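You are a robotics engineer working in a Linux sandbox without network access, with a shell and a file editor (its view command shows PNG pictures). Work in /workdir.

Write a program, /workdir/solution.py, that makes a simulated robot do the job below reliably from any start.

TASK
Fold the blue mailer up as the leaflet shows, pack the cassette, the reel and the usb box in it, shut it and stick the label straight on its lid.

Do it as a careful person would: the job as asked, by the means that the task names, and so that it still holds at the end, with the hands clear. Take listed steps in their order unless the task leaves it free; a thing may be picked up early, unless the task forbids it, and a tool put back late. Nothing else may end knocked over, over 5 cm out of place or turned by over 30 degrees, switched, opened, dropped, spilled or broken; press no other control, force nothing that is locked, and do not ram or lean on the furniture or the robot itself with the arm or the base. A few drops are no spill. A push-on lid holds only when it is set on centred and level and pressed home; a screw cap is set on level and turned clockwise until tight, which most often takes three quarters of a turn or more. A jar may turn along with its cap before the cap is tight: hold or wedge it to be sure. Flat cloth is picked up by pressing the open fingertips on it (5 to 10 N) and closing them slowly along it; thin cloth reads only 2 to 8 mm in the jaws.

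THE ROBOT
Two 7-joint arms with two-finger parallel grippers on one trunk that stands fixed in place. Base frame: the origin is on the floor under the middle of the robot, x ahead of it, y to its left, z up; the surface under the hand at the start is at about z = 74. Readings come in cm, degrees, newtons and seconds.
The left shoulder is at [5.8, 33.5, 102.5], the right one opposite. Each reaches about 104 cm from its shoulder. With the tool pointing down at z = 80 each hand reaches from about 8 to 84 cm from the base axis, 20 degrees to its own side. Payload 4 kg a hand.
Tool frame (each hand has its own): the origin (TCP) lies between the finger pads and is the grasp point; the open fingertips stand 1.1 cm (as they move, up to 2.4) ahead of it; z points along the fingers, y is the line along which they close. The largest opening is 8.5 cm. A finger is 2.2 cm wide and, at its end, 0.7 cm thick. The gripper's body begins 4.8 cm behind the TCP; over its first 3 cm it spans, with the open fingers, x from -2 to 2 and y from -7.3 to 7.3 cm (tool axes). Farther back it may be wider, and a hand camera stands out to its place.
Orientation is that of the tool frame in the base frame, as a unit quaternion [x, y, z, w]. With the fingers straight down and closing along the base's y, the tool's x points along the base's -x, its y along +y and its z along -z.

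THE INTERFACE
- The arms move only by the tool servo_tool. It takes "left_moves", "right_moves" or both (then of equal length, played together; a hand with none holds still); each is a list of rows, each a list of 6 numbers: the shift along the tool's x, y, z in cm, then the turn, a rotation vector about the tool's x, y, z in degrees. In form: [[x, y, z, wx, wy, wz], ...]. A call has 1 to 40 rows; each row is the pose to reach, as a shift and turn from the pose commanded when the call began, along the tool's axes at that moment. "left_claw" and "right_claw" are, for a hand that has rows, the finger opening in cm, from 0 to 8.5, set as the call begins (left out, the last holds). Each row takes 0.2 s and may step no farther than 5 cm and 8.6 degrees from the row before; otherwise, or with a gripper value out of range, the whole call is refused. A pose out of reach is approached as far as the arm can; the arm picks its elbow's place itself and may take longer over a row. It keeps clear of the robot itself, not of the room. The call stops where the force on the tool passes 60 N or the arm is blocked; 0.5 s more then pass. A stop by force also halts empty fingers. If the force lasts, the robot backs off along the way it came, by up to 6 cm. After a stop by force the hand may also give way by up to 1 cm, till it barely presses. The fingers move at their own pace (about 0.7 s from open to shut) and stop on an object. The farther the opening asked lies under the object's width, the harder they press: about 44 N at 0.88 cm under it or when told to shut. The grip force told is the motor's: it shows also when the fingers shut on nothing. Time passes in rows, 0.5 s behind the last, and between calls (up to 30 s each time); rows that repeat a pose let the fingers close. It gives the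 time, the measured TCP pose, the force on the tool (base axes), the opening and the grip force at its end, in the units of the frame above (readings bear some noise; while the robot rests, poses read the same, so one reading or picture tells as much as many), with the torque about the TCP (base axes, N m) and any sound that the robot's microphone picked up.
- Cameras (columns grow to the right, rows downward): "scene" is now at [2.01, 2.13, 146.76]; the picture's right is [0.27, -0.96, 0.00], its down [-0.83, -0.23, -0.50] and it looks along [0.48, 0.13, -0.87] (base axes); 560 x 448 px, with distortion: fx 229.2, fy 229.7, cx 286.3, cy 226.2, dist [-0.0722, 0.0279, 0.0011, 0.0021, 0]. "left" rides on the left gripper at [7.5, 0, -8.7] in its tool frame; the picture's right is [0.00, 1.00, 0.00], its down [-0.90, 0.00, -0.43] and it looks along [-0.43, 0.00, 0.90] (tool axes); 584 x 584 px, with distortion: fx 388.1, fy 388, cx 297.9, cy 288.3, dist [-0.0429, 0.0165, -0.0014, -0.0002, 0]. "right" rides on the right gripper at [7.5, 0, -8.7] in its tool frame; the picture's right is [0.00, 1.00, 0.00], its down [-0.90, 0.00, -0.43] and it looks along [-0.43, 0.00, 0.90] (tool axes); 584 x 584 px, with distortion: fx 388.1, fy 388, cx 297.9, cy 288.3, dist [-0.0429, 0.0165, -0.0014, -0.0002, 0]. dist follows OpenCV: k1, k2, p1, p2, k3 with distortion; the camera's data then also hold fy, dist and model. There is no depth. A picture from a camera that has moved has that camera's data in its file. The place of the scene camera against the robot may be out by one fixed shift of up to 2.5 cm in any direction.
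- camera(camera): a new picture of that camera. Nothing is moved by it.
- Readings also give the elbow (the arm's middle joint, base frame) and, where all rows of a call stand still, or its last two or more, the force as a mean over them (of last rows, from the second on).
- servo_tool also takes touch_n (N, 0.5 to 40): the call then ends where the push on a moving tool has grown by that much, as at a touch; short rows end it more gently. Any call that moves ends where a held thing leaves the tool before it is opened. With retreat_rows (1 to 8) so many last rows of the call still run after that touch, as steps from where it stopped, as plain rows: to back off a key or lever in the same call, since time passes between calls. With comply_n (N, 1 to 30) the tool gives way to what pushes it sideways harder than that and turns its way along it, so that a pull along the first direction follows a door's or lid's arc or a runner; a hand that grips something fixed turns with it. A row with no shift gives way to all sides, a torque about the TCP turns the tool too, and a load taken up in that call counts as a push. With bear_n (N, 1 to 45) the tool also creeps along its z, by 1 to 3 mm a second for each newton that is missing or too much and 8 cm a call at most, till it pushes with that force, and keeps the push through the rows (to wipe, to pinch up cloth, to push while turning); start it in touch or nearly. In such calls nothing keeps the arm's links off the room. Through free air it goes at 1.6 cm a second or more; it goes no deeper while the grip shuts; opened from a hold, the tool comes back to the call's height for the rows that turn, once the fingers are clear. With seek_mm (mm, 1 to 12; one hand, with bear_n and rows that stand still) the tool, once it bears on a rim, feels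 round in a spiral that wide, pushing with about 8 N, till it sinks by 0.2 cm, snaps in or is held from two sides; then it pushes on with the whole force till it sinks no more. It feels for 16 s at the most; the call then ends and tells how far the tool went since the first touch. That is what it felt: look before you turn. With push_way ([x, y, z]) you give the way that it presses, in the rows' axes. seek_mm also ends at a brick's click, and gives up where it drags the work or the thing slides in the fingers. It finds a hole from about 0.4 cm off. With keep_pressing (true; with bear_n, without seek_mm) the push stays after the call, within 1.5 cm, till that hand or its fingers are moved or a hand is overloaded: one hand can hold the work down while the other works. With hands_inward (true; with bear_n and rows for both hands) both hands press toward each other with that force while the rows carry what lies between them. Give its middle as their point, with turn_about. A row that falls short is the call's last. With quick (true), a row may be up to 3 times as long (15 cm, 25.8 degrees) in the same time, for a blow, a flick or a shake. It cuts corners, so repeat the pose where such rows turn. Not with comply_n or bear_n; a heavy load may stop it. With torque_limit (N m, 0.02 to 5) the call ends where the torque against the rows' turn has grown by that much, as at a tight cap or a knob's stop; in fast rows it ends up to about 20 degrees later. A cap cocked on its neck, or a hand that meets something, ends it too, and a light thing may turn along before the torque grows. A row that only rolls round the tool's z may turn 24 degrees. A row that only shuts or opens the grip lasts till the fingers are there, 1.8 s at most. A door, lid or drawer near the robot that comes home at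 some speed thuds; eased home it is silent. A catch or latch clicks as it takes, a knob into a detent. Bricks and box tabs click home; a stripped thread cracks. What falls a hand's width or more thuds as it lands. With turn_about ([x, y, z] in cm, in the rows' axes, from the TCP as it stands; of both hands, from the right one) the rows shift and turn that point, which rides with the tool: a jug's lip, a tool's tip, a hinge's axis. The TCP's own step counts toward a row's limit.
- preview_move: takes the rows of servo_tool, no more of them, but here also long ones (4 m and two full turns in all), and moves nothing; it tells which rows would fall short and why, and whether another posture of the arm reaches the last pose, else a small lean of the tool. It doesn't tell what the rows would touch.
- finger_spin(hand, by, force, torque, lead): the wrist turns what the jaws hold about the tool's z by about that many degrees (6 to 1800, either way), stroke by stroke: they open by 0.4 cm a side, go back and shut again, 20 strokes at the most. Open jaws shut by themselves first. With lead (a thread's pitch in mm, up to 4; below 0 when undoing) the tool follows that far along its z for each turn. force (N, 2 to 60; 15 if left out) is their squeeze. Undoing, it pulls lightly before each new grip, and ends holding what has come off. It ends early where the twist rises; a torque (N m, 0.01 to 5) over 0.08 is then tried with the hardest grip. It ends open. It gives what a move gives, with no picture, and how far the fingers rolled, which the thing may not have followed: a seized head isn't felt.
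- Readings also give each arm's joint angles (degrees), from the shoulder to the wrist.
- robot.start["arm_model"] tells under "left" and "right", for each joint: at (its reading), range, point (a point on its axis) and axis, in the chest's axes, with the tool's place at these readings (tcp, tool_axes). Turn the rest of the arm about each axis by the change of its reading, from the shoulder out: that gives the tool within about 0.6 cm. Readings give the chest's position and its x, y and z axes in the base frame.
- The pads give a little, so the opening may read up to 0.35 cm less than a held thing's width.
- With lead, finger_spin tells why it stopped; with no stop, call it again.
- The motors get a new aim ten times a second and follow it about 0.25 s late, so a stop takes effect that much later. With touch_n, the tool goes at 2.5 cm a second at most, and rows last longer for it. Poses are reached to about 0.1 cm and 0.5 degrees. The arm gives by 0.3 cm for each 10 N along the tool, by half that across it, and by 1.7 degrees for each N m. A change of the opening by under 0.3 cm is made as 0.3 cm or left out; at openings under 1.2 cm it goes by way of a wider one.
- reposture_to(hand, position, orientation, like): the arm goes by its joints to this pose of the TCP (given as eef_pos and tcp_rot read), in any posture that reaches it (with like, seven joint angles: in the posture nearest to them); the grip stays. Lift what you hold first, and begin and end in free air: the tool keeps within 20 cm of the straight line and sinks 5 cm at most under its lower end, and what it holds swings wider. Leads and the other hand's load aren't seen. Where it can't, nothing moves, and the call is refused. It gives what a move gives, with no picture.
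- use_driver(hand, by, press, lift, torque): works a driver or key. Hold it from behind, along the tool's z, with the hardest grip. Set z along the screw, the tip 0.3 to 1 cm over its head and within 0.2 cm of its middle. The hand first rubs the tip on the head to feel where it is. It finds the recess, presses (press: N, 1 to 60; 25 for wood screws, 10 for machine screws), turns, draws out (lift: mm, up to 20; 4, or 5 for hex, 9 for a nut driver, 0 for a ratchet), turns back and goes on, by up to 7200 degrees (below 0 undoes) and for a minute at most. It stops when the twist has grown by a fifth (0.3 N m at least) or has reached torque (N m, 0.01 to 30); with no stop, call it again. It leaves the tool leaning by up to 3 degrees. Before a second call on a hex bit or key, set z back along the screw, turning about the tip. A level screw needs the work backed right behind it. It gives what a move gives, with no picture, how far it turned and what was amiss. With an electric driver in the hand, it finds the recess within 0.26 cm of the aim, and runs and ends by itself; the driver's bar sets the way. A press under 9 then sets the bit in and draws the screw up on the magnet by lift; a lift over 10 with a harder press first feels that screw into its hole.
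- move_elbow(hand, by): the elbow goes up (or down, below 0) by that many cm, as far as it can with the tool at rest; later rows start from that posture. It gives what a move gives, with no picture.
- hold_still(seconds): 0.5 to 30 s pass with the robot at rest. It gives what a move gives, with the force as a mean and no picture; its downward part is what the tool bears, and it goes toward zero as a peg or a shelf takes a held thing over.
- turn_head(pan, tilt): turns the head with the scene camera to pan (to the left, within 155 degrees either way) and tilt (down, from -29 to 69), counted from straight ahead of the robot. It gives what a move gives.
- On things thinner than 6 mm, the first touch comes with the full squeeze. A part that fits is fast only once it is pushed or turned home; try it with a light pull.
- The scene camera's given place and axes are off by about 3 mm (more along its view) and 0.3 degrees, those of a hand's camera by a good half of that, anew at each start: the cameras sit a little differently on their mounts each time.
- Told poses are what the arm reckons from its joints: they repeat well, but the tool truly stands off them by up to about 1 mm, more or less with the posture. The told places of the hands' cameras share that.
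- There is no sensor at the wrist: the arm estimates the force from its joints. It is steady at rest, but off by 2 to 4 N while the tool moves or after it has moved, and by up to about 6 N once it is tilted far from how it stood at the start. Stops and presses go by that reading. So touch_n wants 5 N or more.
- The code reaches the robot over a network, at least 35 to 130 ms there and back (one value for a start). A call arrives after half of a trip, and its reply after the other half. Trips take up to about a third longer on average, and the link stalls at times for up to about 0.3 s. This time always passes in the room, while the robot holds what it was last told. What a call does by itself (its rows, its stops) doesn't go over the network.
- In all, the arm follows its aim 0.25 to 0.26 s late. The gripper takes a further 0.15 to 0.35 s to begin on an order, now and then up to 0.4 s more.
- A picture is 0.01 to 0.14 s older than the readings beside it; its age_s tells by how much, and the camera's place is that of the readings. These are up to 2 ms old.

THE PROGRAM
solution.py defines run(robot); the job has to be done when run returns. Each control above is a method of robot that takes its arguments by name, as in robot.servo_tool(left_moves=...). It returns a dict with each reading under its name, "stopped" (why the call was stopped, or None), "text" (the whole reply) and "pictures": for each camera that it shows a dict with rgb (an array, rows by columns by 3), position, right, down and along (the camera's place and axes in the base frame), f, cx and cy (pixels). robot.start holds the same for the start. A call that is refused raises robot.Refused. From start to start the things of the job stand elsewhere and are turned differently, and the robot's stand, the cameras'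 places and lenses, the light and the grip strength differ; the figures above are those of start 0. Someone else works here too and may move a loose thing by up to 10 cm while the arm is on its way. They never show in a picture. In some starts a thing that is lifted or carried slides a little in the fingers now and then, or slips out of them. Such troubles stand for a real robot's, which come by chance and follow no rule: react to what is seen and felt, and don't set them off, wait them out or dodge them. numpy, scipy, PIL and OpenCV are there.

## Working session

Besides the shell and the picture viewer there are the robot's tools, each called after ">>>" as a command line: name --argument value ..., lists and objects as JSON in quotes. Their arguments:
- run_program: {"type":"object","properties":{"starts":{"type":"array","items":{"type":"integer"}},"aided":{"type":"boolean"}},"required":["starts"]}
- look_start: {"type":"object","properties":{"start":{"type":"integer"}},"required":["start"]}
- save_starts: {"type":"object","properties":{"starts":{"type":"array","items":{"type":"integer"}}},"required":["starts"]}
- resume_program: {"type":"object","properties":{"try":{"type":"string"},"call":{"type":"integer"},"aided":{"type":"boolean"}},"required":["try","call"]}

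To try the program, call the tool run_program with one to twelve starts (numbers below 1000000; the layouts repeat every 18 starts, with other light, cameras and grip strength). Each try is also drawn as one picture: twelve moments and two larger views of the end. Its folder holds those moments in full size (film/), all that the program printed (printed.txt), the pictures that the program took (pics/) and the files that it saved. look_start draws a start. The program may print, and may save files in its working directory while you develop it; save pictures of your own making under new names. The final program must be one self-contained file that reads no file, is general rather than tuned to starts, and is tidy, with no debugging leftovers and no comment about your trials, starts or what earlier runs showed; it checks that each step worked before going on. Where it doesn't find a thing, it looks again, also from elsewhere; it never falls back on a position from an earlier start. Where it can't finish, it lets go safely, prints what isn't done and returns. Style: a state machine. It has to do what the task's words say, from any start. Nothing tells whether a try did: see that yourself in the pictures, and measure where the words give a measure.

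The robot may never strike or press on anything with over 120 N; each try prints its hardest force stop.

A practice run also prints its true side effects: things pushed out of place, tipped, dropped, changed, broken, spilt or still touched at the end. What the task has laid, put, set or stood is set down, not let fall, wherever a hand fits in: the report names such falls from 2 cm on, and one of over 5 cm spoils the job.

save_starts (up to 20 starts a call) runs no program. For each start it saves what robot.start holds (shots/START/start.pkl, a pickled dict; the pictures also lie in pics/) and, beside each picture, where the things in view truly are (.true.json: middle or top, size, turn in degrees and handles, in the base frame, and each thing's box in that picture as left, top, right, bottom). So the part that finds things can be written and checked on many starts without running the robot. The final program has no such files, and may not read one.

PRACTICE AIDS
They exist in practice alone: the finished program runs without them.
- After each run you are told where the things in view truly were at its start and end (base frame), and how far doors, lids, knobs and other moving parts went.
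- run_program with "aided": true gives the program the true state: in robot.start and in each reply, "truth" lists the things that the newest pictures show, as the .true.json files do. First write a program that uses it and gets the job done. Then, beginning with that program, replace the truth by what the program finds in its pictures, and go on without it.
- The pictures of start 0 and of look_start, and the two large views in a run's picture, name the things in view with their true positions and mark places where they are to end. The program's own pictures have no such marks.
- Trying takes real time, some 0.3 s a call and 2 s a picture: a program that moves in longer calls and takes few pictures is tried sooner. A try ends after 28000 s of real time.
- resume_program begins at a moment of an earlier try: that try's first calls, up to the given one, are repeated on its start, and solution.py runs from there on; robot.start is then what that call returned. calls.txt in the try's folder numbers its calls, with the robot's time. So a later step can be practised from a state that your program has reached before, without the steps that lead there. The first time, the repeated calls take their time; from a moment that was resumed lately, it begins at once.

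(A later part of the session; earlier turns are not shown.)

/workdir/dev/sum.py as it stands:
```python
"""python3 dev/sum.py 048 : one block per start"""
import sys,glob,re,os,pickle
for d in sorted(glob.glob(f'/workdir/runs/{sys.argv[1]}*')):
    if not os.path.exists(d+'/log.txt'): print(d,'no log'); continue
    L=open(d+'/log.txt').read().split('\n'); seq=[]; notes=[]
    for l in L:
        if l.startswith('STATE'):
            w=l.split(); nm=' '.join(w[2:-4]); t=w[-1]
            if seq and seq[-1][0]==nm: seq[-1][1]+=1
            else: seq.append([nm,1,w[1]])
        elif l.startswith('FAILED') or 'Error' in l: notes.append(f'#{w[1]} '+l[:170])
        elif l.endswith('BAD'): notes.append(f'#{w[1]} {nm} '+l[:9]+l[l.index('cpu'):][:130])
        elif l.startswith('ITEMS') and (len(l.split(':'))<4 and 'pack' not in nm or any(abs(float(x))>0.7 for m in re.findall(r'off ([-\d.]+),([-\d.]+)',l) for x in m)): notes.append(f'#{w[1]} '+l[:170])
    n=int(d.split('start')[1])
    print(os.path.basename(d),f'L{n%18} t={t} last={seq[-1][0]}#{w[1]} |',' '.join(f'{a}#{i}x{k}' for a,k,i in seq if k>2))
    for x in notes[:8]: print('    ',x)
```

>>> run_program --starts '[48,49,50,51,52,53,56,62]' --aided true

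```text
start 48: the program ran to its end; ended at 186 s after 123 calls; force stops 0; side effects: tm stick is still touched; picture: runs/048_start48/film.png
truly, at the start (base frame, cm): blue mailer middle [44.7, -0.1, 74.2], turned -119.0 degrees; cassette middle [29.3, -14.4, 75.0], turned 82.0 degrees; blue mailer inside top [45.1, -0.3, 74.3], turned -119.0 degrees; reel middle [68.5, -27.4, 74.8], turned -57.0 degrees; usb box middle [43.5, -27.7, 74.8], turned 2.0 degrees; label middle [35.5, 45.7, 81.5], turned -66.0 degrees; blue mailer left inner wall middle [54.3, 17.1, 74.1], turned to 0.0 degrees (shut 90.0, open 0.0); blue mailer left wall top middle [52.6, 14.0, 74.1], turned to 0.0 degrees (shut 90.0, open 0.0); blue mailer left outer wall middle [50.9, 10.9, 74.2], turned to -0.0 degrees (shut 90.0, open 0.0); blue mailer left front ear middle [42.7, 14.2, 74.1], turned to -0.0 degrees (shut 90.0, open 0.0); blue mailer left back ear middle [58.0, 5.6, 74.2], turned to 0.0 degrees (shut 90.0, open 0.0); blue mailer right lid wing middle [54.9, -18.0, 74.1], turned to 0.0 degrees (shut 90.0, open 0.0); blue mailer right back ear middle [46.7, -14.4, 74.2], turned to -0.0 degrees (shut 90.0, open 0.0); blue mailer front wall middle [37.0, 4.2, 74.1], turned to 0.0 degrees (shut 90.0, open 0.0); blue mailer right inner wall middle [35.1, -17.3, 74.1], turned to 0.0 degrees (shut 90.0, open 0.0); blue mailer right wall top middle [36.8, -14.3, 74.1], turned to -0.0 degrees (shut 90.0, open 0.0)
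truly, at the end (base frame, cm): blue mailer middle [44.7, -0.1, 74.2], turned -119.0 degrees; cassette middle [29.0, -25.9, 74.8], turned 0.0 degrees; blue mailer inside top [45.1, -0.3, 74.3], turned -119.0 degrees; reel middle [68.5, -27.4, 74.8], turned -57.0 degrees; usb box middle [50.2, -27.9, 74.8], turned 2.0 degrees; label middle [35.5, 45.7, 81.5], turned -66.0 degrees; blue mailer right lid wing middle [54.9, -18.0, 74.1], turned to 0.0 degrees (shut 90.0, open 0.0); blue mailer right back ear middle [46.7, -14.4, 74.2], turned to -0.0 degrees (shut 90.0, open 0.0); blue mailer right inner wall middle [35.1, -17.3, 74.2], turned to -0.0 degrees (shut 90.0, open 0.0); blue mailer right wall top middle [36.8, -14.3, 74.2], turned to 0.0 degrees (shut 90.0, open 0.0); blue mailer right outer wall middle [38.5, -11.1, 74.2], turned to -0.0 degrees (shut 90.0, open 0.0); blue mailer lid middle [60.1, -8.7, 74.1], turned to 0.0 degrees (shut 90.0, open 0.0); blue mailer tuck flap middle [67.4, -12.8, 74.1], turned to 0.0 degrees (shut 90.0, open 0.0); blue mailer back wall middle [52.5, -4.5, 74.2], turned to -0.0 degrees (shut 90.0, open 0.0); blue mailer right front ear middle [31.4, -5.9, 74.2], turned to 0.0 degrees (shut 90.0, open 0.0); label feeder middle [38.9, 47.3, 77.7], turned -66.0 degrees
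truly, parts that move: blue mailer left inner wall turns from 90 (shut) to 0 (open) degrees: 0 at the start, 0 to 0 on the way, -0 at the end; blue mailer left wall top turns from 90 (shut) to 0 (open) degrees: 0 at the start, 0 to 0 on the way, -0 at the end; blue mailer left outer wall turns from 90 (shut) to 0 (open) degrees: -0 at the start, -0 to -0 on the way, -0 at the end; blue mailer left front ear turns from 90 (shut) to 0 (open) degrees: -0 at the start, -0 to -0 on the way, 0 at the end; blue mailer left back ear turns from 90 (shut) to 0 (open) degrees: 0 at the start, 0 to 0 on the way, 0 at the end; blue mailer right lid wing turns from 90 (shut) to 0 (open) degrees: 0 at the start, 0 to 0 on the way, 0 at the end; blue mailer right back ear turns from 90 (shut) to 0 (open) degrees: -0 at the start, -0 to -0 on the way, -0 at the end; blue mailer front wall turns from 90 (shut) to 0 (open) degrees: 0 at the start, 0 to 0 on the way, 0 at the end
Trying to clear the items away and turn the blank square to the robot: the fingers did not get the usb box
Trying to clear the items away and turn the blank square to the robot: the fingers did not get the usb box
Trying to clear the items away and turn the blank square to the robot: the fingers did not get the usb box
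the fingers did not get the usb box

start 49: the program ran to its end; ended at 190 s after 102 calls; force stops 0; side effects: none; picture: runs/048_start49/film.png
truly, at the start (base frame, cm): blue mailer middle [53.8, -6.5, 74.1], turned -55.0 degrees; cassette middle [60.4, -32.7, 74.8], turned -167.0 degrees; blue mailer inside top [54.1, -6.2, 74.3], turned -55.0 degrees; reel middle [50.0, -33.0, 74.8], turned -67.0 degrees; usb box middle [78.1, -26.0, 74.8], turned -128.0 degrees; label middle [49.7, 35.0, 81.5], turned -89.0 degrees; blue mailer right front ear middle [53.2, -20.9, 74.1], turned to -0.0 degrees (shut 90.0, open 0.0); blue mailer left inner wall middle [42.5, 9.7, 74.1], turned to 0.0 degrees (shut 90.0, open 0.0); blue mailer left wall top middle [44.5, 6.8, 74.1], turned to 0.0 degrees (shut 90.0, open 0.0); blue mailer left outer wall middle [46.6, 3.9, 74.1], turned to -0.0 degrees (shut 90.0, open 0.0); blue mailer left back ear middle [54.4, 8.0, 74.1], turned to 0.0 degrees (shut 90.0, open 0.0); blue mailer front wall middle [46.5, -11.5, 74.1], turned to 0.0 degrees (shut 90.0, open 0.0); blue mailer left front ear middle [40.0, -2.0, 74.1], turned to -0.0 degrees (shut 90.0, open 0.0); blue mailer right outer wall middle [61.0, -16.8, 74.1], turned to -0.0 degrees (shut 90.0, open 0.0); blue mailer right wall top middle [63.0, -19.7, 74.1], turned to 0.0 degrees (shut 90.0, open 0.0); blue mailer right inner wall middle [65.0, -22.6, 74.1], turned to 0.0 degrees (shut 90.0, open 0.0)
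truly, at the end (base frame, cm): blue mailer middle [53.6, -9.3, 74.5], turned -88.0 degrees; cassette middle [64.1, -34.2, 74.8], turned -90.0 degrees; blue mailer inside top [54.0, -9.3, 74.7], turned -88.0 degrees; reel middle [45.5, -39.0, 74.8], turned -67.0 degrees; usb box middle [77.7, -36.0, 74.8], turned -1.0 degrees; label middle [49.7, 35.0, 81.5], turned -89.0 degrees; blue mailer front wall middle [44.8, -9.6, 75.2], turned to 0.8 degrees (shut 90.0, open 0.0); blue mailer left front ear middle [44.5, 1.9, 75.2], turned to -0.0 degrees (shut 90.0, open 0.0); blue mailer back wall middle [62.5, -9.0, 74.2], turned to 3.9 degrees (shut 90.0, open 0.0); blue mailer left back ear middle [62.0, 2.5, 74.2], turned to 0.2 degrees (shut 90.0, open 0.0); blue mailer right front ear middle [45.2, -21.1, 75.2], turned to 0.0 degrees (shut 90.0, open 0.0); blue mailer lid middle [71.2, -8.7, 74.2], turned to -0.1 degrees (shut 90.0, open 0.0); blue mailer left outer wall middle [53.2, 3.3, 74.5], turned to 0.0 degrees (shut 90.0, open 0.0); blue mailer right back ear middle [62.7, -20.5, 74.2], turned to 0.1 degrees (shut 90.0, open 0.0); blue mailer left lid wing middle [70.9, 1.9, 74.2], turned to 0.1 degrees (shut 90.0, open 0.0); blue mailer left wall top middle [53.1, 6.9, 74.5], turned to -0.0 degrees (shut 90.0, open 0.0)
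truly, parts that move: blue mailer right front ear turns from 90 (shut) to 0 (open) degrees: -0 at the start, -0 to -0 on the way, 0 at the end; blue mailer left inner wall turns from 90 (shut) to 0 (open) degrees: 0 at the start, 0 to 0 on the way, -0 at the end; blue mailer left wall top turns from 90 (shut) to 0 (open) degrees: 0 at the start, 0 to 0 on the way, -0 at the end; blue mailer left outer wall turns from 90 (shut) to 0 (open) degrees: -0 at the start, -0 to 2.7 on the way, 0 at the end; blue mailer left back ear turns from 90 (shut) to 0 (open) degrees: 0 at the start, 0 to 0.2 on the way, 0.2 at the end; blue mailer front wall turns from 90 (shut) to 0 (open) degrees: 0 at the start, -0.1 to 8.9 on the way, 0.8 at the end; blue mailer left front ear turns from 90 (shut) to 0 (open) degrees: -0 at the start, -0 to -0 on the way, -0 at the end; blue mailer right outer wall turns from 90 (shut) to 0 (open) degrees: -0 at the start, -0 to -0 on the way, 0 at the end
Trying to get the lid and the front wall off the table: the left hand was stopped: out of reach
Trying to get the lid and the front wall off the table: the left hand was stopped: out of reach
Trying to get the hands clear and find the mailer again: the hands were stopped: out of reach
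the hands were stopped: out of reach

start 50: the program ran to its end; ended at 41 s after 28 calls; force stops 0; side effects: none; picture: runs/048_start50/film.png
truly, at the start (base frame, cm): blue mailer middle [52.3, 4.8, 74.1], turned -123.0 degrees; cassette middle [59.8, -31.7, 74.8], turned 130.0 degrees; blue mailer inside top [52.6, 4.6, 74.3], turned -123.0 degrees; reel middle [52.3, -18.3, 74.8], turned 63.0 degrees; usb box middle [70.5, -22.6, 74.8], turned -99.0 degrees; label middle [50.3, 38.8, 81.5], turned -72.0 degrees; blue mailer left front ear middle [51.1, 19.3, 74.1], turned to -0.0 degrees (shut 90.0, open 0.0); blue mailer left outer wall middle [59.1, 15.5, 74.1], turned to -0.0 degrees (shut 90.0, open 0.0); blue mailer left wall top middle [61.0, 18.5, 74.1], turned to 0.0 degrees (shut 90.0, open 0.0); blue mailer front wall middle [44.8, 9.6, 74.1], turned to 0.0 degrees (shut 90.0, open 0.0); blue mailer left inner wall middle [62.9, 21.4, 74.1], turned to 0.0 degrees (shut 90.0, open 0.0); label feeder middle [53.8, 40.0, 77.7], turned -72.0 degrees; blue mailer right back ear middle [53.5, -9.6, 74.1], turned to 0.0 degrees (shut 90.0, open 0.0); blue mailer right inner wall middle [41.6, -11.8, 74.1], turned to 0.0 degrees (shut 90.0, open 0.0); blue mailer right lid wing middle [61.4, -13.6, 74.1], turned to 0.0 degrees (shut 90.0, open 0.0); blue mailer right wall top middle [43.5, -8.8, 74.1], turned to 0.0 degrees (shut 90.0, open 0.0)
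truly, at the end (base frame, cm): blue mailer middle [52.3, 4.8, 74.1], turned -123.0 degrees; cassette middle [59.8, -31.7, 74.8], turned 130.0 degrees; blue mailer inside top [52.6, 4.6, 74.3], turned -123.0 degrees; reel middle [52.3, -18.3, 74.8], turned 63.0 degrees; usb box middle [70.5, -22.6, 74.8], turned -99.0 degrees; label middle [50.3, 38.8, 81.5], turned -72.0 degrees; label feeder middle [53.8, 40.0, 77.7], turned -72.0 degrees; blue mailer left front ear middle [51.1, 19.3, 74.1], turned to -0.0 degrees (shut 90.0, open 0.0); blue mailer left inner wall middle [62.9, 21.4, 74.1], turned to 0.0 degrees (shut 90.0, open 0.0); blue mailer left wall top middle [61.0, 18.5, 74.1], turned to 0.0 degrees (shut 90.0, open 0.0); blue mailer left outer wall middle [59.1, 15.5, 74.1], turned to -0.0 degrees (shut 90.0, open 0.0); blue mailer front wall middle [44.8, 9.6, 74.1], turned to 0.0 degrees (shut 90.0, open 0.0); leaflet middle [73.1, 50.0, 87.3], turned -90.0 degrees; blue mailer left back ear middle [65.9, 9.8, 74.1], turned to 0.0 degrees (shut 90.0, open 0.0); blue mailer right front ear middle [38.7, -0.1, 74.1], turned to -0.0 degrees (shut 90.0, open 0.0); blue mailer back wall middle [59.8, 0.0, 74.1], turned to -0.0 degrees (shut 90.0, open 0.0)
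truly, parts that move: blue mailer left front ear turns from 90 (shut) to 0 (open) degrees: -0 at the start, -0 to -0 on the way, -0 at the end; blue mailer left outer wall turns from 90 (shut) to 0 (open) degrees: -0 at the start, -0 to -0 on the way, -0 at the end; blue mailer left wall top turns from 90 (shut) to 0 (open) degrees: 0 at the start, 0 to 0 on the way, 0 at the end; blue mailer front wall turns from 90 (shut) to 0 (open) degrees: 0 at the start, 0 to 0 on the way, 0 at the end; blue mailer left inner wall turns from 90 (shut) to 0 (open) degrees: 0 at the start, 0 to 0 on the way, 0 at the end; blue mailer right back ear turns from 90 (shut) to 0 (open) degrees: 0 at the start, 0 to 0 on the way, 0 at the end; blue mailer right inner wall turns from 90 (shut) to 0 (open) degrees: 0 at the start, 0 to 0 on the way, 0 at the end; blue mailer right lid wing turns from 90 (shut) to 0 (open) degrees: 0 at the start, 0 to 0 on the way, 0 at the end
Trying to clear the items away and turn the blank square to the robot: the right hand was stopped: out of reach
Trying to get the hands clear and find the mailer again: the left hand was stopped: out of reach
Trying to get the hands clear and find the mailer again: the left hand was stopped: out of reach
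the left hand was stopped: out of reach

start 51: the program ran to its end; ended at 487 s after 214 calls; force stops 0; side effects: tm mailer right side is still touched; tm mailer right inner is still touched; picture: runs/048_start51/film.png
truly, at the start (base frame, cm): blue mailer middle [39.0, -4.8, 74.1], turned -103.0 degrees; cassette middle [52.5, -30.5, 74.8], turned -63.0 degrees; blue mailer inside top [39.4, -4.9, 74.3], turned -103.0 degrees; reel middle [57.5, -41.0, 74.8], turned 33.0 degrees; usb box middle [68.9, -38.3, 74.8], turned -83.0 degrees; label middle [45.4, 32.8, 81.5], turned -98.0 degrees; blue mailer left back ear middle [50.1, 4.5, 74.1], turned to 0.0 degrees (shut 90.0, open 0.0); blue mailer left outer wall middle [41.8, 7.5, 74.1], turned to -0.0 degrees (shut 90.0, open 0.0); blue mailer left wall top middle [42.6, 11.0, 74.1], turned to 0.0 degrees (shut 90.0, open 0.0); blue mailer left inner wall middle [43.4, 14.4, 74.1], turned to 0.0 degrees (shut 90.0, open 0.0); blue mailer back wall middle [47.7, -6.8, 74.1], turned to -0.0 degrees (shut 90.0, open 0.0); blue mailer left lid wing middle [58.6, 1.6, 74.1], turned to 0.0 degrees (shut 90.0, open 0.0); blue mailer left front ear middle [33.0, 8.4, 74.1], turned to -0.0 degrees (shut 90.0, open 0.0); blue mailer lid middle [56.2, -8.7, 74.1], turned to -0.0 degrees (shut 90.0, open 0.0); blue mailer front wall middle [30.3, -2.8, 74.1], turned to 0.0 degrees (shut 90.0, open 0.0); blue mailer right inner wall middle [34.6, -24.0, 74.1], turned to 0.0 degrees (shut 90.0, open 0.0)
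truly, at the end (base frame, cm): blue mailer middle [46.9, -18.3, 102.4], turned -135.0 degrees; cassette middle [40.1, -43.0, 74.8], turned -90.0 degrees; blue mailer inside top [47.2, -18.5, 102.1], turned -135.0 degrees; reel middle [57.5, -41.0, 74.8], turned 33.0 degrees; usb box middle [69.1, -38.6, 74.8], turned 0.0 degrees; label middle [45.4, 32.8, 81.5], turned -98.0 degrees; blue mailer right inner wall middle [43.3, -26.5, 99.3], turned to 119.9 degrees (shut 90.0, open 0.0); blue mailer right outer wall middle [42.7, -26.6, 98.8], turned to 90.4 degrees (shut 90.0, open 0.0); blue mailer right wall top middle [44.5, -29.1, 100.4], turned to 59.7 degrees (shut 90.0, open 0.0); blue mailer right back ear middle [45.3, -26.5, 96.4], turned to 89.9 degrees (shut 90.0, open 0.0); blue mailer right front ear middle [40.8, -26.2, 101.2], turned to 89.9 degrees (shut 90.0, open 0.0); blue mailer right lid wing middle [51.2, -34.1, 95.4], turned to 0.9 degrees (shut 90.0, open 0.0); blue mailer back wall middle [52.3, -21.0, 99.2], turned to 83.0 degrees (shut 90.0, open 0.0); blue mailer front wall middle [44.6, -20.8, 107.8], turned to 91.3 degrees (shut 90.0, open 0.0); blue mailer lid middle [57.6, -27.7, 100.9], turned to -13.4 degrees (shut 90.0, open 0.0); blue mailer left inner wall middle [55.3, -3.0, 109.6], turned to -1.2 degrees (shut 90.0, open 0.0)
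truly, parts that move: blue mailer left back ear turns from 90 (shut) to 0 (open) degrees: 0 at the start, -76.5 to 149.3 on the way, 86.5 at the end; blue mailer left outer wall turns from 90 (shut) to 0 (open) degrees: -0 at the start, -0 to 3.5 on the way, 0 at the end; blue mailer left wall top turns from 90 (shut) to 0 (open) degrees: 0 at the start, -1.1 to 0.1 on the way, -1.1 at the end; blue mailer left inner wall turns from 90 (shut) to 0 (open) degrees: 0 at the start, -1.2 to 0 on the way, -1.2 at the end; blue mailer back wall turns from 90 (shut) to 0 (open) degrees: -0 at the start, -0 to 160.6 on the way, 83 at the end; blue mailer left lid wing turns from 90 (shut) to 0 (open) degrees: 0 at the start, 0 to 0.1 on the way, 0.1 at the end; blue mailer left front ear turns from 90 (shut) to 0 (open) degrees: -0 at the start, -76.2 to 155.5 on the way, 89.7 at the end; blue mailer lid turns from 90 (shut) to 0 (open) degrees: -0 at the start, -44.7 to 0.2 on the way, -13.4 at the end
Trying to roll an inner wall over till its tabs click: the mailer was not found
                            ~~~~~~~~~^^^^^^^
  File "solution.py", line 515, in measure
    rgb, blue = sample(self.view.rgb, uv), sample(self.view.blue, uv)
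                ~~~~~~^^^^^^^^^^^^^^^^^^^
  File "solution.py", line 427, in sample
    return np.concatenate(parts).reshape(uv.shape[:-1] + image.shape[2:])
           ~~~~~~~~~~~~~~^^^^^^^
ValueError: need at least one array to concatenate

start 52: the program ran to its end; ended at 256 s after 154 calls; force stops 0; side effects: tm stick is still touched; picture: runs/048_start52/film.png
truly, at the start (base frame, cm): blue mailer middle [50.7, 6.7, 74.2], turned -157.0 degrees; cassette middle [45.8, -29.1, 74.8], turned 154.0 degrees; blue mailer inside top [50.9, 6.3, 74.3], turned -157.0 degrees; reel middle [59.2, -32.9, 74.8], turned -157.0 degrees; usb box middle [70.4, -24.0, 74.8], turned -135.0 degrees; label middle [35.7, 29.3, 81.5], turned -102.0 degrees; blue mailer front wall middle [47.2, 14.8, 74.2], turned to -0.0 degrees (shut 90.0, open 0.0); blue mailer left front ear middle [57.8, 19.3, 74.2], turned to -0.0 degrees (shut 90.0, open 0.0); blue mailer left outer wall middle [62.3, 11.7, 74.2], turned to 0.0 degrees (shut 90.0, open 0.0); label feeder middle [39.4, 28.6, 77.7], turned -102.0 degrees; blue mailer left wall top middle [65.6, 13.1, 74.2], turned to -0.0 degrees (shut 90.0, open 0.0); blue mailer right front ear middle [36.7, 10.2, 74.2], turned to -0.0 degrees (shut 90.0, open 0.0); blue mailer left inner wall middle [68.8, 14.5, 74.2], turned to -0.0 degrees (shut 90.0, open 0.0); blue mailer back wall middle [54.2, -1.5, 74.2], turned to -0.0 degrees (shut 90.0, open 0.0); blue mailer left back ear middle [64.7, 3.2, 74.2], turned to -0.0 degrees (shut 90.0, open 0.0); blue mailer right outer wall middle [39.1, 1.7, 74.2], turned to 0.0 degrees (shut 90.0, open 0.0)
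truly, at the end (base frame, cm): blue mailer middle [46.4, -6.9, 74.2], turned -89.0 degrees; cassette middle [35.0, -31.1, 74.8], turned 90.0 degrees; blue mailer inside top [46.8, -6.9, 74.3], turned -89.0 degrees; reel middle [64.0, -34.1, 74.8], turned 173.0 degrees; usb box middle [70.2, -23.8, 74.8], turned -135.0 degrees; label middle [35.7, 29.3, 81.5], turned -102.0 degrees; blue mailer right lid wing middle [64.2, -17.2, 74.2], turned to 0.0 degrees (shut 90.0, open 0.0); blue mailer right back ear middle [55.3, -18.3, 74.2], turned to 0.0 degrees (shut 90.0, open 0.0); blue mailer tuck flap middle [72.4, -6.5, 74.2], turned to 0.0 degrees (shut 90.0, open 0.0); blue mailer lid middle [64.0, -6.6, 74.1], turned to 0.0 degrees (shut 90.0, open 0.0); pen pot middle [90.0, -25.0, 80.9], turned 90.0 degrees; blue mailer back wall middle [55.3, -6.8, 74.2], turned to -0.0 degrees (shut 90.0, open 0.0); blue mailer right wall top middle [46.6, -23.1, 74.2], turned to 0.0 degrees (shut 90.0, open 0.0); blue mailer right inner wall middle [46.7, -26.6, 74.2], turned to 0.0 degrees (shut 90.0, open 0.0); blue mailer right outer wall middle [46.6, -19.5, 74.2], turned to -0.0 degrees (shut 90.0, open 0.0); label feeder middle [39.4, 28.6, 77.7], turned -102.0 degrees
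truly, parts that move: blue mailer front wall turns from 90 (shut) to 0 (open) degrees: -0 at the start, -0 to -0 on the way, 0 at the end; blue mailer left front ear turns from 90 (shut) to 0 (open) degrees: -0 at the start, -0 to -0 on the way, -0 at the end; blue mailer left outer wall turns from 90 (shut) to 0 (open) degrees: 0 at the start, 0 to 0 on the way, -0 at the end; blue mailer left wall top turns from 90 (shut) to 0 (open) degrees: -0 at the start, -0 to -0 on the way, 0 at the end; blue mailer right front ear turns from 90 (shut) to 0 (open) degrees: -0 at the start, -0 to -0 on the way, 0 at the end; blue mailer left inner wall turns from 90 (shut) to 0 (open) degrees: -0 at the start, -0 to -0 on the way, 0 at the end; blue mailer back wall turns from 90 (shut) to 0 (open) degrees: -0 at the start, -0 to -0 on the way, -0 at the end; blue mailer left back ear turns from 90 (shut) to 0 (open) degrees: -0 at the start, -0 to -0 on the way, 0 at the end
Trying to clear the items away and turn the blank square to the robot: the fingers did not get the usb box
Trying to clear the items away and turn the blank square to the robot: the fingers did not get the usb box
Trying to clear the items away and turn the blank square to the robot: the fingers did not get the usb box
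the fingers did not get the usb box

start 53: the program ran to its end; ended at 256 s after 151 calls; force stops 0; side effects: tm stick was dropped, not set down; usb box was let fall 23 cm into its place; picture: runs/048_start53/film.png
truly, at the start (base frame, cm): blue mailer middle [50.9, -5.9, 74.1], turned -119.0 degrees; cassette middle [78.3, -16.9, 75.1], turned 6.0 degrees; blue mailer inside top [51.2, -6.1, 74.3], turned -119.0 degrees; reel middle [52.9, -30.1, 74.8], turned 21.0 degrees; usb box middle [73.3, -26.0, 75.1], turned 134.0 degrees; label middle [40.5, 36.3, 81.5], turned -97.0 degrees; blue mailer left front ear middle [48.7, 8.4, 74.1], turned to -0.0 degrees (shut 90.0, open 0.0); blue mailer left wall top middle [58.7, 8.3, 74.1], turned to 0.0 degrees (shut 90.0, open 0.0); blue mailer left inner wall middle [60.3, 11.4, 74.1], turned to 0.0 degrees (shut 90.0, open 0.0); blue mailer left outer wall middle [56.9, 5.2, 74.1], turned to -0.0 degrees (shut 90.0, open 0.0); blue mailer left back ear middle [64.1, 0.0, 74.1], turned to 0.0 degrees (shut 90.0, open 0.0); blue mailer front wall middle [43.1, -1.6, 74.1], turned to 0.0 degrees (shut 90.0, open 0.0); blue mailer right inner wall middle [41.4, -23.1, 74.1], turned to 0.0 degrees (shut 90.0, open 0.0); blue mailer right back ear middle [53.0, -20.2, 74.1], turned to -0.0 degrees (shut 90.0, open 0.0); blue mailer right lid wing middle [61.3, -23.6, 74.2], turned to 0.0 degrees (shut 90.0, open 0.0); blue mailer right wall top middle [43.1, -20.1, 74.1], turned to 0.0 degrees (shut 90.0, open 0.0)
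truly, at the end (base frame, cm): blue mailer middle [48.4, -8.0, 74.2], turned -90.0 degrees; cassette middle [78.1, -34.4, 74.8], turned 0.0 degrees; blue mailer inside top [48.8, -8.0, 74.3], turned -90.0 degrees; reel middle [64.0, -32.6, 74.8], turned -40.0 degrees; usb box middle [58.1, -29.4, 74.8], turned 98.0 degrees; label middle [40.5, 36.3, 81.5], turned -97.0 degrees; blue mailer right wall top middle [48.5, -24.2, 74.2], turned to 0.0 degrees (shut 90.0, open 0.0); blue mailer right outer wall middle [48.4, -20.6, 74.2], turned to -0.0 degrees (shut 90.0, open 0.0); blue mailer left wall top middle [48.3, 8.2, 74.2], turned to 0.0 degrees (shut 90.0, open 0.0); blue mailer left outer wall middle [48.3, 4.6, 74.2], turned to -0.0 degrees (shut 90.0, open 0.0); blue mailer right inner wall middle [48.5, -27.7, 74.2], turned to 0.0 degrees (shut 90.0, open 0.0); blue mailer left inner wall middle [48.2, 11.7, 74.2], turned to 0.0 degrees (shut 90.0, open 0.0); blue mailer right back ear middle [57.2, -19.4, 74.2], turned to -0.0 degrees (shut 90.0, open 0.0); blue mailer left back ear middle [57.0, 3.6, 74.2], turned to 0.0 degrees (shut 90.0, open 0.0); blue mailer right front ear middle [39.7, -19.6, 74.2], turned to 0.0 degrees (shut 90.0, open 0.0); blue mailer left front ear middle [39.5, 3.4, 74.2], turned to 0.1 degrees (shut 90.0, open 0.0)
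truly, parts that move: blue mailer left front ear turns from 90 (shut) to 0 (open) degrees: -0 at the start, -0 to 0.1 on the way, 0.1 at the end; blue mailer left wall top turns from 90 (shut) to 0 (open) degrees: 0 at the start, 0 to 0 on the way, 0 at the end; blue mailer left inner wall turns from 90 (shut) to 0 (open) degrees: 0 at the start, 0 to 0 on the way, 0 at the end; blue mailer left outer wall turns from 90 (shut) to 0 (open) degrees: -0 at the start, -0 to -0 on the way, -0 at the end; blue mailer left back ear turns from 90 (shut) to 0 (open) degrees: 0 at the start, 0 to 0 on the way, 0 at the end; blue mailer front wall turns from 90 (shut) to 0 (open) degrees: 0 at the start, 0 to 0 on the way, -0 at the end; blue mailer right inner wall turns from 90 (shut) to 0 (open) degrees: 0 at the start, 0 to 0 on the way, 0 at the end; blue mailer right back ear turns from 90 (shut) to 0 (open) degrees: -0 at the start, -0 to -0 on the way, -0 at the end
Trying to clear the items away and turn the blank square to the robot: the fingers did not get the usb box
Trying to clear the items away and turn the blank square to the robot: the fingers did not get the usb box
Trying to clear the items away and turn the blank square to the robot: the fingers did not get the usb box
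the usb box lies out of the fingers' reach

start 56: the program ran to its end; ended at 278 s after 127 calls; force stops 0; side effects: none; picture: runs/048_start56/film.png
truly, at the start (base frame, cm): blue mailer middle [49.4, -2.5, 74.2], turned 10.0 degrees; cassette middle [34.5, -24.1, 74.8], turned -128.0 degrees; blue mailer inside top [49.3, -2.1, 74.3], turned 10.0 degrees; reel middle [50.5, -21.8, 74.8], turned -19.0 degrees; usb box middle [64.8, -27.2, 74.8], turned 18.0 degrees; label middle [34.9, 37.6, 81.5], turned -86.0 degrees; blue mailer right lid wing middle [56.9, 16.7, 74.2], turned to -0.0 degrees (shut 90.0, open 0.0); blue mailer lid middle [46.4, 14.9, 74.2], turned to -0.0 degrees (shut 90.0, open 0.0); blue mailer right back ear middle [59.3, 8.0, 74.2], turned to -0.0 degrees (shut 90.0, open 0.0); blue mailer back wall middle [47.9, 6.3, 74.2], turned to -0.0 degrees (shut 90.0, open 0.0); blue mailer tuck flap middle [45.0, 23.1, 74.1], turned to 0.0 degrees (shut 90.0, open 0.0); blue mailer right outer wall middle [61.8, -0.4, 74.2], turned to 0.0 degrees (shut 90.0, open 0.0); blue mailer left lid wing middle [36.0, 13.1, 74.2], turned to -0.0 degrees (shut 90.0, open 0.0); blue mailer right wall top middle [65.3, 0.2, 74.2], turned to -0.0 degrees (shut 90.0, open 0.0); blue mailer left back ear middle [36.6, 4.2, 74.2], turned to -0.0 degrees (shut 90.0, open 0.0); blue mailer front wall middle [50.9, -11.3, 74.2], turned to -0.0 degrees (shut 90.0, open 0.0)
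truly, at the end (base frame, cm): blue mailer middle [44.3, -3.2, 74.2], turned -83.0 degrees; cassette middle [32.0, -26.5, 74.8], turned -180.0 degrees; blue mailer inside top [44.7, -3.2, 74.3], turned -83.0 degrees; reel middle [55.1, -33.6, 74.8], turned -20.0 degrees; usb box middle [65.0, -29.9, 74.8], turned 0.0 degrees; label middle [34.9, 37.6, 81.5], turned -86.0 degrees; blue mailer left front ear middle [34.5, 7.2, 75.2], turned to -0.0 degrees (shut 90.0, open 0.0); blue mailer front wall middle [35.7, -4.3, 75.3], turned to 19.9 degrees (shut 90.0, open 0.0); blue mailer left outer wall middle [42.9, 9.3, 74.2], turned to -0.0 degrees (shut 90.0, open 0.0); blue mailer left wall top middle [42.4, 12.8, 74.2], turned to 0.0 degrees (shut 90.0, open 0.0); blue mailer left inner wall middle [42.0, 16.3, 74.2], turned to 0.0 degrees (shut 90.0, open 0.0); blue mailer left back ear middle [51.6, 9.2, 74.7], turned to 0.1 degrees (shut 90.0, open 0.0); blue mailer back wall middle [53.1, -2.2, 74.8], turned to 10.8 degrees (shut 90.0, open 0.0); blue mailer right front ear middle [37.2, -15.7, 75.2], turned to -0.0 degrees (shut 90.0, open 0.0); blue mailer right outer wall middle [45.8, -15.7, 74.2], turned to -0.0 degrees (shut 90.0, open 0.0); blue mailer right lid wing middle [63.0, -11.7, 76.2], turned to -0.5 degrees (shut 90.0, open 0.0)
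truly, parts that move: blue mailer right lid wing turns from 90 (shut) to 0 (open) degrees: -0 at the start, -0.5 to -0 on the way, -0.5 at the end; blue mailer lid turns from 90 (shut) to 0 (open) degrees: -0 at the start, -1.7 to 0.2 on the way, -1.7 at the end; blue mailer right back ear turns from 90 (shut) to 0 (open) degrees: -0 at the start, -0 to -0 on the way, 0 at the end; blue mailer back wall turns from 90 (shut) to 0 (open) degrees: -0 at the start, -0 to 39 on the way, 10.8 at the end; blue mailer tuck flap turns from 90 (shut) to 0 (open) degrees: 0 at the start, 0 to 0.1 on the way, 0.1 at the end; blue mailer right outer wall turns from 90 (shut) to 0 (open) degrees: 0 at the start, 0 to 0.8 on the way, -0 at the end; blue mailer left lid wing turns from 90 (shut) to 0 (open) degrees: -0 at the start, -0 to 0.1 on the way, 0.1 at the end; blue mailer right wall top turns from 90 (shut) to 0 (open) degrees: -0 at the start, -0 to -0 on the way, 0 at the end
Trying to fold the back wall up: the left hand was stopped: out of reach
Trying to get the hands clear and find the mailer again: the hands were stopped: out of reach
Trying to get the hands clear and find the mailer again: the hands were stopped: out of reach
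the hands were stopped: out of reach

start 62: the program ran to its end; ended at 592 s after 290 calls; force stops 0; side effects: tm mailer right side is still touched; tm mailer right inner is still touched; picture: runs/048_start62/film.png
truly, at the start (base frame, cm): blue mailer middle [36.6, -1.1, 74.1], turned -123.0 degrees; cassette middle [36.4, -25.2, 74.8], turned 143.0 degrees; blue mailer inside top [36.9, -1.4, 74.3], turned -123.0 degrees; reel middle [51.7, -11.4, 75.1], turned -133.0 degrees; usb box middle [64.9, -14.7, 75.0], turned 138.0 degrees; label middle [29.2, 46.1, 81.5], turned -103.0 degrees; blue mailer left inner wall middle [47.2, 15.5, 74.1], turned to 0.0 degrees (shut 90.0, open 0.0); blue mailer left wall top middle [45.3, 12.5, 74.1], turned to -0.0 degrees (shut 90.0, open 0.0); blue mailer right lid wing middle [45.7, -19.6, 74.1], turned to 0.0 degrees (shut 90.0, open 0.0); blue mailer left outer wall middle [43.4, 9.5, 74.1], turned to -0.0 degrees (shut 90.0, open 0.0); blue mailer tuck flap middle [58.5, -15.2, 74.1], turned to -0.0 degrees (shut 90.0, open 0.0); blue mailer lid middle [51.4, -10.7, 74.1], turned to -0.0 degrees (shut 90.0, open 0.0); blue mailer left front ear middle [35.4, 13.3, 74.1], turned to -0.0 degrees (shut 90.0, open 0.0); blue mailer left back ear middle [50.2, 3.8, 74.1], turned to 0.0 degrees (shut 90.0, open 0.0); blue mailer right back ear middle [37.8, -15.6, 74.1], turned to 0.0 degrees (shut 90.0, open 0.0); blue mailer back wall middle [44.1, -6.0, 74.1], turned to -0.0 degrees (shut 90.0, open 0.0)
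truly, at the end (base frame, cm): blue mailer middle [45.3, -7.2, 101.8], turned -135.0 degrees; cassette middle [54.0, -29.0, 74.8], turned -180.0 degrees; blue mailer inside top [45.6, -7.3, 101.6], turned -135.0 degrees; reel middle [32.8, -25.0, 74.8], turned -102.0 degrees; usb box middle [61.9, -26.0, 74.8], turned 90.0 degrees; label middle [29.2, 46.1, 81.5], turned -103.0 degrees; blue mailer right inner wall middle [41.7, -15.3, 98.7], turned to 119.8 degrees (shut 90.0, open 0.0); blue mailer right outer wall middle [41.2, -15.4, 98.3], turned to 90.4 degrees (shut 90.0, open 0.0); blue mailer right wall top middle [43.0, -17.9, 99.8], turned to 59.8 degrees (shut 90.0, open 0.0); blue mailer right front ear middle [39.3, -15.1, 100.7], turned to 89.9 degrees (shut 90.0, open 0.0); blue mailer front wall middle [43.2, -9.8, 107.3], turned to 91.3 degrees (shut 90.0, open 0.0); blue mailer right lid wing middle [49.8, -22.7, 94.3], turned to 0.9 degrees (shut 90.0, open 0.0); blue mailer back wall middle [50.7, -9.7, 98.4], turned to 82.1 degrees (shut 90.0, open 0.0); blue mailer lid middle [56.2, -16.3, 99.7], turned to -13.8 degrees (shut 90.0, open 0.0); blue mailer left inner wall middle [53.8, 8.2, 109.1], turned to -0.8 degrees (shut 90.0, open 0.0); blue mailer left wall top middle [52.8, 4.9, 108.3], turned to -0.7 degrees (shut 90.0, open 0.0)
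truly, parts that move: blue mailer left inner wall turns from 90 (shut) to 0 (open) degrees: 0 at the start, -0.8 to 0 on the way, -0.8 at the end; blue mailer left wall top turns from 90 (shut) to 0 (open) degrees: -0 at the start, -0.7 to 0.2 on the way, -0.7 at the end; blue mailer right lid wing turns from 90 (shut) to 0 (open) degrees: 0 at the start, 0 to 1.5 on the way, 0.9 at the end; blue mailer left outer wall turns from 90 (shut) to 0 (open) degrees: -0 at the start, -30.9 to 3.4 on the way, -30.5 at the end; blue mailer tuck flap turns from 90 (shut) to 0 (open) degrees: -0 at the start, -0.9 to -0 on the way, -0.8 at the end; blue mailer lid turns from 90 (shut) to 0 (open) degrees: -0 at the start, -48.5 to 0.2 on the way, -13.8 at the end; blue mailer left front ear turns from 90 (shut) to 0 (open) degrees: -0 at the start, -77.5 to 154.7 on the way, 89.7 at the end; blue mailer left back ear turns from 90 (shut) to 0 (open) degrees: 0 at the start, -78.9 to 150.6 on the way, 86.9 at the end
Trying to roll an inner wall over till its tabs click: the mailer was not found
Trying to get the hands clear and find the mailer again: the mailer was not found
Trying to get the hands clear and find the mailer again: the mailer was not found
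the mailer was not found
```

```bash
cd /workdir; python3 dev/sum.py 048; for r in 48 52 53; do echo "== $r"; grep -n "take:\|ITEMS\|back_off" runs/048_start$r/log.txt | grep -B5 -A3 "w[0-9]" | tail -11 | cut -c1-170; done
```

```text
048_start48 L12 t=178 last=arrange#12 | arrange#1x3
     #3 FAILED the fingers did not get the usb box
     #6 FAILED the fingers did not get the usb box
     #9 FAILED the fingers did not get the usb box
     #12 FAILED the fingers did not get the usb box
048_start49 L13 t=190 last=recover#11 | arrange#1x6
     #7 FAILED the left hand was stopped: out of reach
     #9 FAILED the left hand was stopped: out of reach
     #10 FAILED the hands were stopped: out of reach
     #11 FAILED the hands were stopped: out of reach
048_start50 L14 t=40 last=recover#4 | recover#2x3
     #1 FAILED the right hand was stopped: out of reach
     #2 FAILED the left hand was stopped: out of reach
     #3 FAILED the left hand was stopped: out of reach
     #4 FAILED the left hand was stopped: out of reach
048_start51 L15 t=465 last=recover#27 | arrange#1x5
     #26 roll_side right LOOK 203 cpu7.3 the mailer was not found || off -0.44,-5.65,-29.6 back-7 RT-30 RI+29 RFE+3 BAD
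     #26 FAILED the mailer was not found
     #27 ValueError: need at least one array to concatenate
048_start52 L16 t=246 last=arrange#14 | arrange#1x5
     #5 FAILED the fingers did not get the usb box
     #8 FAILED the fingers did not get the usb box
     #11 FAILED the fingers did not get the usb box
     #14 FAILED the fingers did not get the usb box
048_start53 L17 t=256 last=arrange#14 | arrange#1x3 arrange#11x4
     #3 FAILED the fingers did not get the usb box
     #6 FAILED the fingers did not get the usb box
     #9 FAILED the fingers did not get the usb box
     #11 ITEMS reel:64.0,-32.6,2(off 0.0,0.0,-0) cassette:78.5,-17.0,6(off -0.2,0.1,0) UB:35.2,60.7,90(off 21.0,-89.2,21)
     #14 FAILED the usb box lies out of the fingers' reach
048_start56 L2 t=276 last=recover#14 | arrange#1x6 back_wall#9x3 recover#12x3
     #11 FAILED the left hand was stopped: out of reach
     #12 FAILED the hands were stopped: out of reach
     #13 FAILED the hands were stopped: out of reach
     #14 FAILED the hands were stopped: out of reach
048_start62 L8 t=575 last=recover#33 | arrange#1x9 recover#31x3
     #1 ITEMS reel:51.9,-11.5,4(off -0.2,0.1,0) UB:65.0,-14.7,137(off -0.1,0.0,1)
     #2 ITEMS reel:51.9,-11.5,3(off -0.2,0.1,0) UB:65.0,-14.7,138(off -0.1,0.0,0)
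     #30 roll_side right LOOK 264 cpu7.4 the mailer was not found || off 0.20,-5.63,-32.9 back-4 RT-31 RI+30 BAD
     #30 FAILED the mailer was not found
     #31 recover LOOK 272 cpu7.2 the mailer was not found || off 0.29,-5.62,-32.6 back-9 RT-30 RI+30 BAD
     #31 FAILED the mailer was not found
     #32 recover LOOK 280 cpu7.2 the mailer was not found || off 0.38,-5.45,-32.9 back-10 RT-30 RI+30 BAD
     #32 FAILED the mailer was not found
== 48
84:  94 147s take:1019<park:1191 r[42.5,-27.9,88.5]F[-0,1,-1]w6.0 |   
85:  96 149s take:1026<park:1191 r[43.2,-27.8,79.5]F[1,-0,-1]w6.0 |  UB@47.3,-27.8,74.8,2.0t0  
86:  97 151s take:1028<park:1191 r[43.4,-27.8,76.5]F[0,-0,-1]w6.0 |  UB@50.2,-27.8,74.8,2.0t0  
87:  98 153s take:1029<park:1191 r[43.4,-27.8,76.6]F[0,-0,-1]w3.9 |   
90:  99 154s back_off:1125<recover:1668 r[42.9,-27.9,83.5]F[0,-0,-1]w3.9 |   
91:  100 156s back_off:1126<recover:1668 r[43.0,-27.8,100.0]F[1,-0,-2]w3.9 |   
105:ITEMS reel:68.6,-27.5,2(off -0.1,0.1,-0) cassette:29.1,-25.9,-0(off -0.1,0.0,0) UB:50.2,-27.8,2(off 0.0,0.0,-0)
107:  119 180s take:1019<park:1191 r[49.2,-27.9,88.5]F[0,1,-0]w6.0 |   
108:  121 182s take:1026<park:1191 r[49.8,-27.9,79.6]F[1,0,-1]w6.0 |   
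109:  122 184s take:1028<park:1191 r[50.0,-27.9,76.5]F[1,-1,-1]w6.0 |   
110:  123 186s take:1029<park:1191 r[50.0,-27.9,76.5]F[1,-1,-0]w4.2 |   
== 52
107:  123 205s take:1026<park:1191 r[70.7,-23.5,79.5]F[-0,0,0]w6.0 |   
108:  124 207s take:1028<park:1191 r[70.5,-23.6,76.5]F[1,0,2]w6.0 |   
109:  125 210s take:1029<park:1191 r[70.5,-23.6,76.5]F[1,0,3]w4.2 |   
112:  126 212s back_off:1123<recover:1668 r[70.5,-23.6,76.5]F[1,-0,2]w5.7 |   
113:  127 213s back_off:1125<recover:1668 r[70.8,-23.3,83.5]F[0,-0,-1]w5.7 |   
114:  128 215s back_off:1126<recover:1668 r[70.8,-23.3,100.0]F[0,-0,0]w5.7 |   
130:ITEMS cassette:35.0,-30.9,90(off -0.0,-0.2,0) reel:64.0,-34.1,0(off -0.0,-0.0,-0) UB:70.2,-23.6,47(off 0.1,-0.3,-2)
132:  150 250s take:1019<park:1191 r[70.7,-22.7,88.5]F[0,0,0]w6.0 |   
133:  152 252s take:1026<park:1191 r[70.5,-23.3,79.6]F[0,0,-1]w6.0 |   
134:  153 254s take:1028<park:1191 r[70.4,-23.5,76.5]F[0,-1,2]w6.0 |   
135:  154 256s take:1029<park:1191 r[70.4,-23.5,76.5]F[0,-1,2]w4.2 |   
== 53
85:  95 159s take:1019<park:1191 r[72.8,-25.5,88.7]F[-1,1,-0]w6.0 |   
86:  97 161s take:1026<park:1191 r[73.2,-26.0,79.7]F[-0,2,-0]w6.0 |   
87:  98 163s take:1028<park:1191 r[73.4,-26.2,76.7]F[-1,2,2]w6.0 |   
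88:  99 165s take:1029<park:1191 r[73.3,-26.2,76.7]F[-1,2,2]w4.2 |   
91:  100 167s back_off:1125<recover:1668 r[72.9,-25.8,83.6]F[0,2,-1]w4.2 |  UB@72.9,-25.7,82.0,133.0t4  
92:  101 169s back_off:1126<recover:1668 r[73.0,-25.8,100.0]F[-1,2,-0]w4.2 |  UB@73.0,-25.8,98.5,133.0t3  
115:ITEMS reel:64.0,-32.6,2(off 0.0,0.0,-0) cassette:78.5,-17.0,6(off -0.2,0.1,0) UB:35.2,60.7,90(off 21.0,-89.2,21)
117:  132 222s take:1019<park:1191 r[75.9,-17.1,88.2]F[-1,1,1]w7.0 |  UB@56.2,-28.3,74.8,112.0t0  heard: thud
118:  134 223s take:1026<park:1191 r[77.5,-16.9,79.3]F[0,1,-1]w7.0 |   
119:  135 225s take:1028<park:1191 r[78.1,-16.9,76.4]F[-1,1,0]w7.0 |   
120:  136 228s take:1029<park:1191 r[78.1,-16.7,76.6]F[-1,2,2]w5.2 |  cassette@78.5,-16.7,75.1,6.0t4  
```

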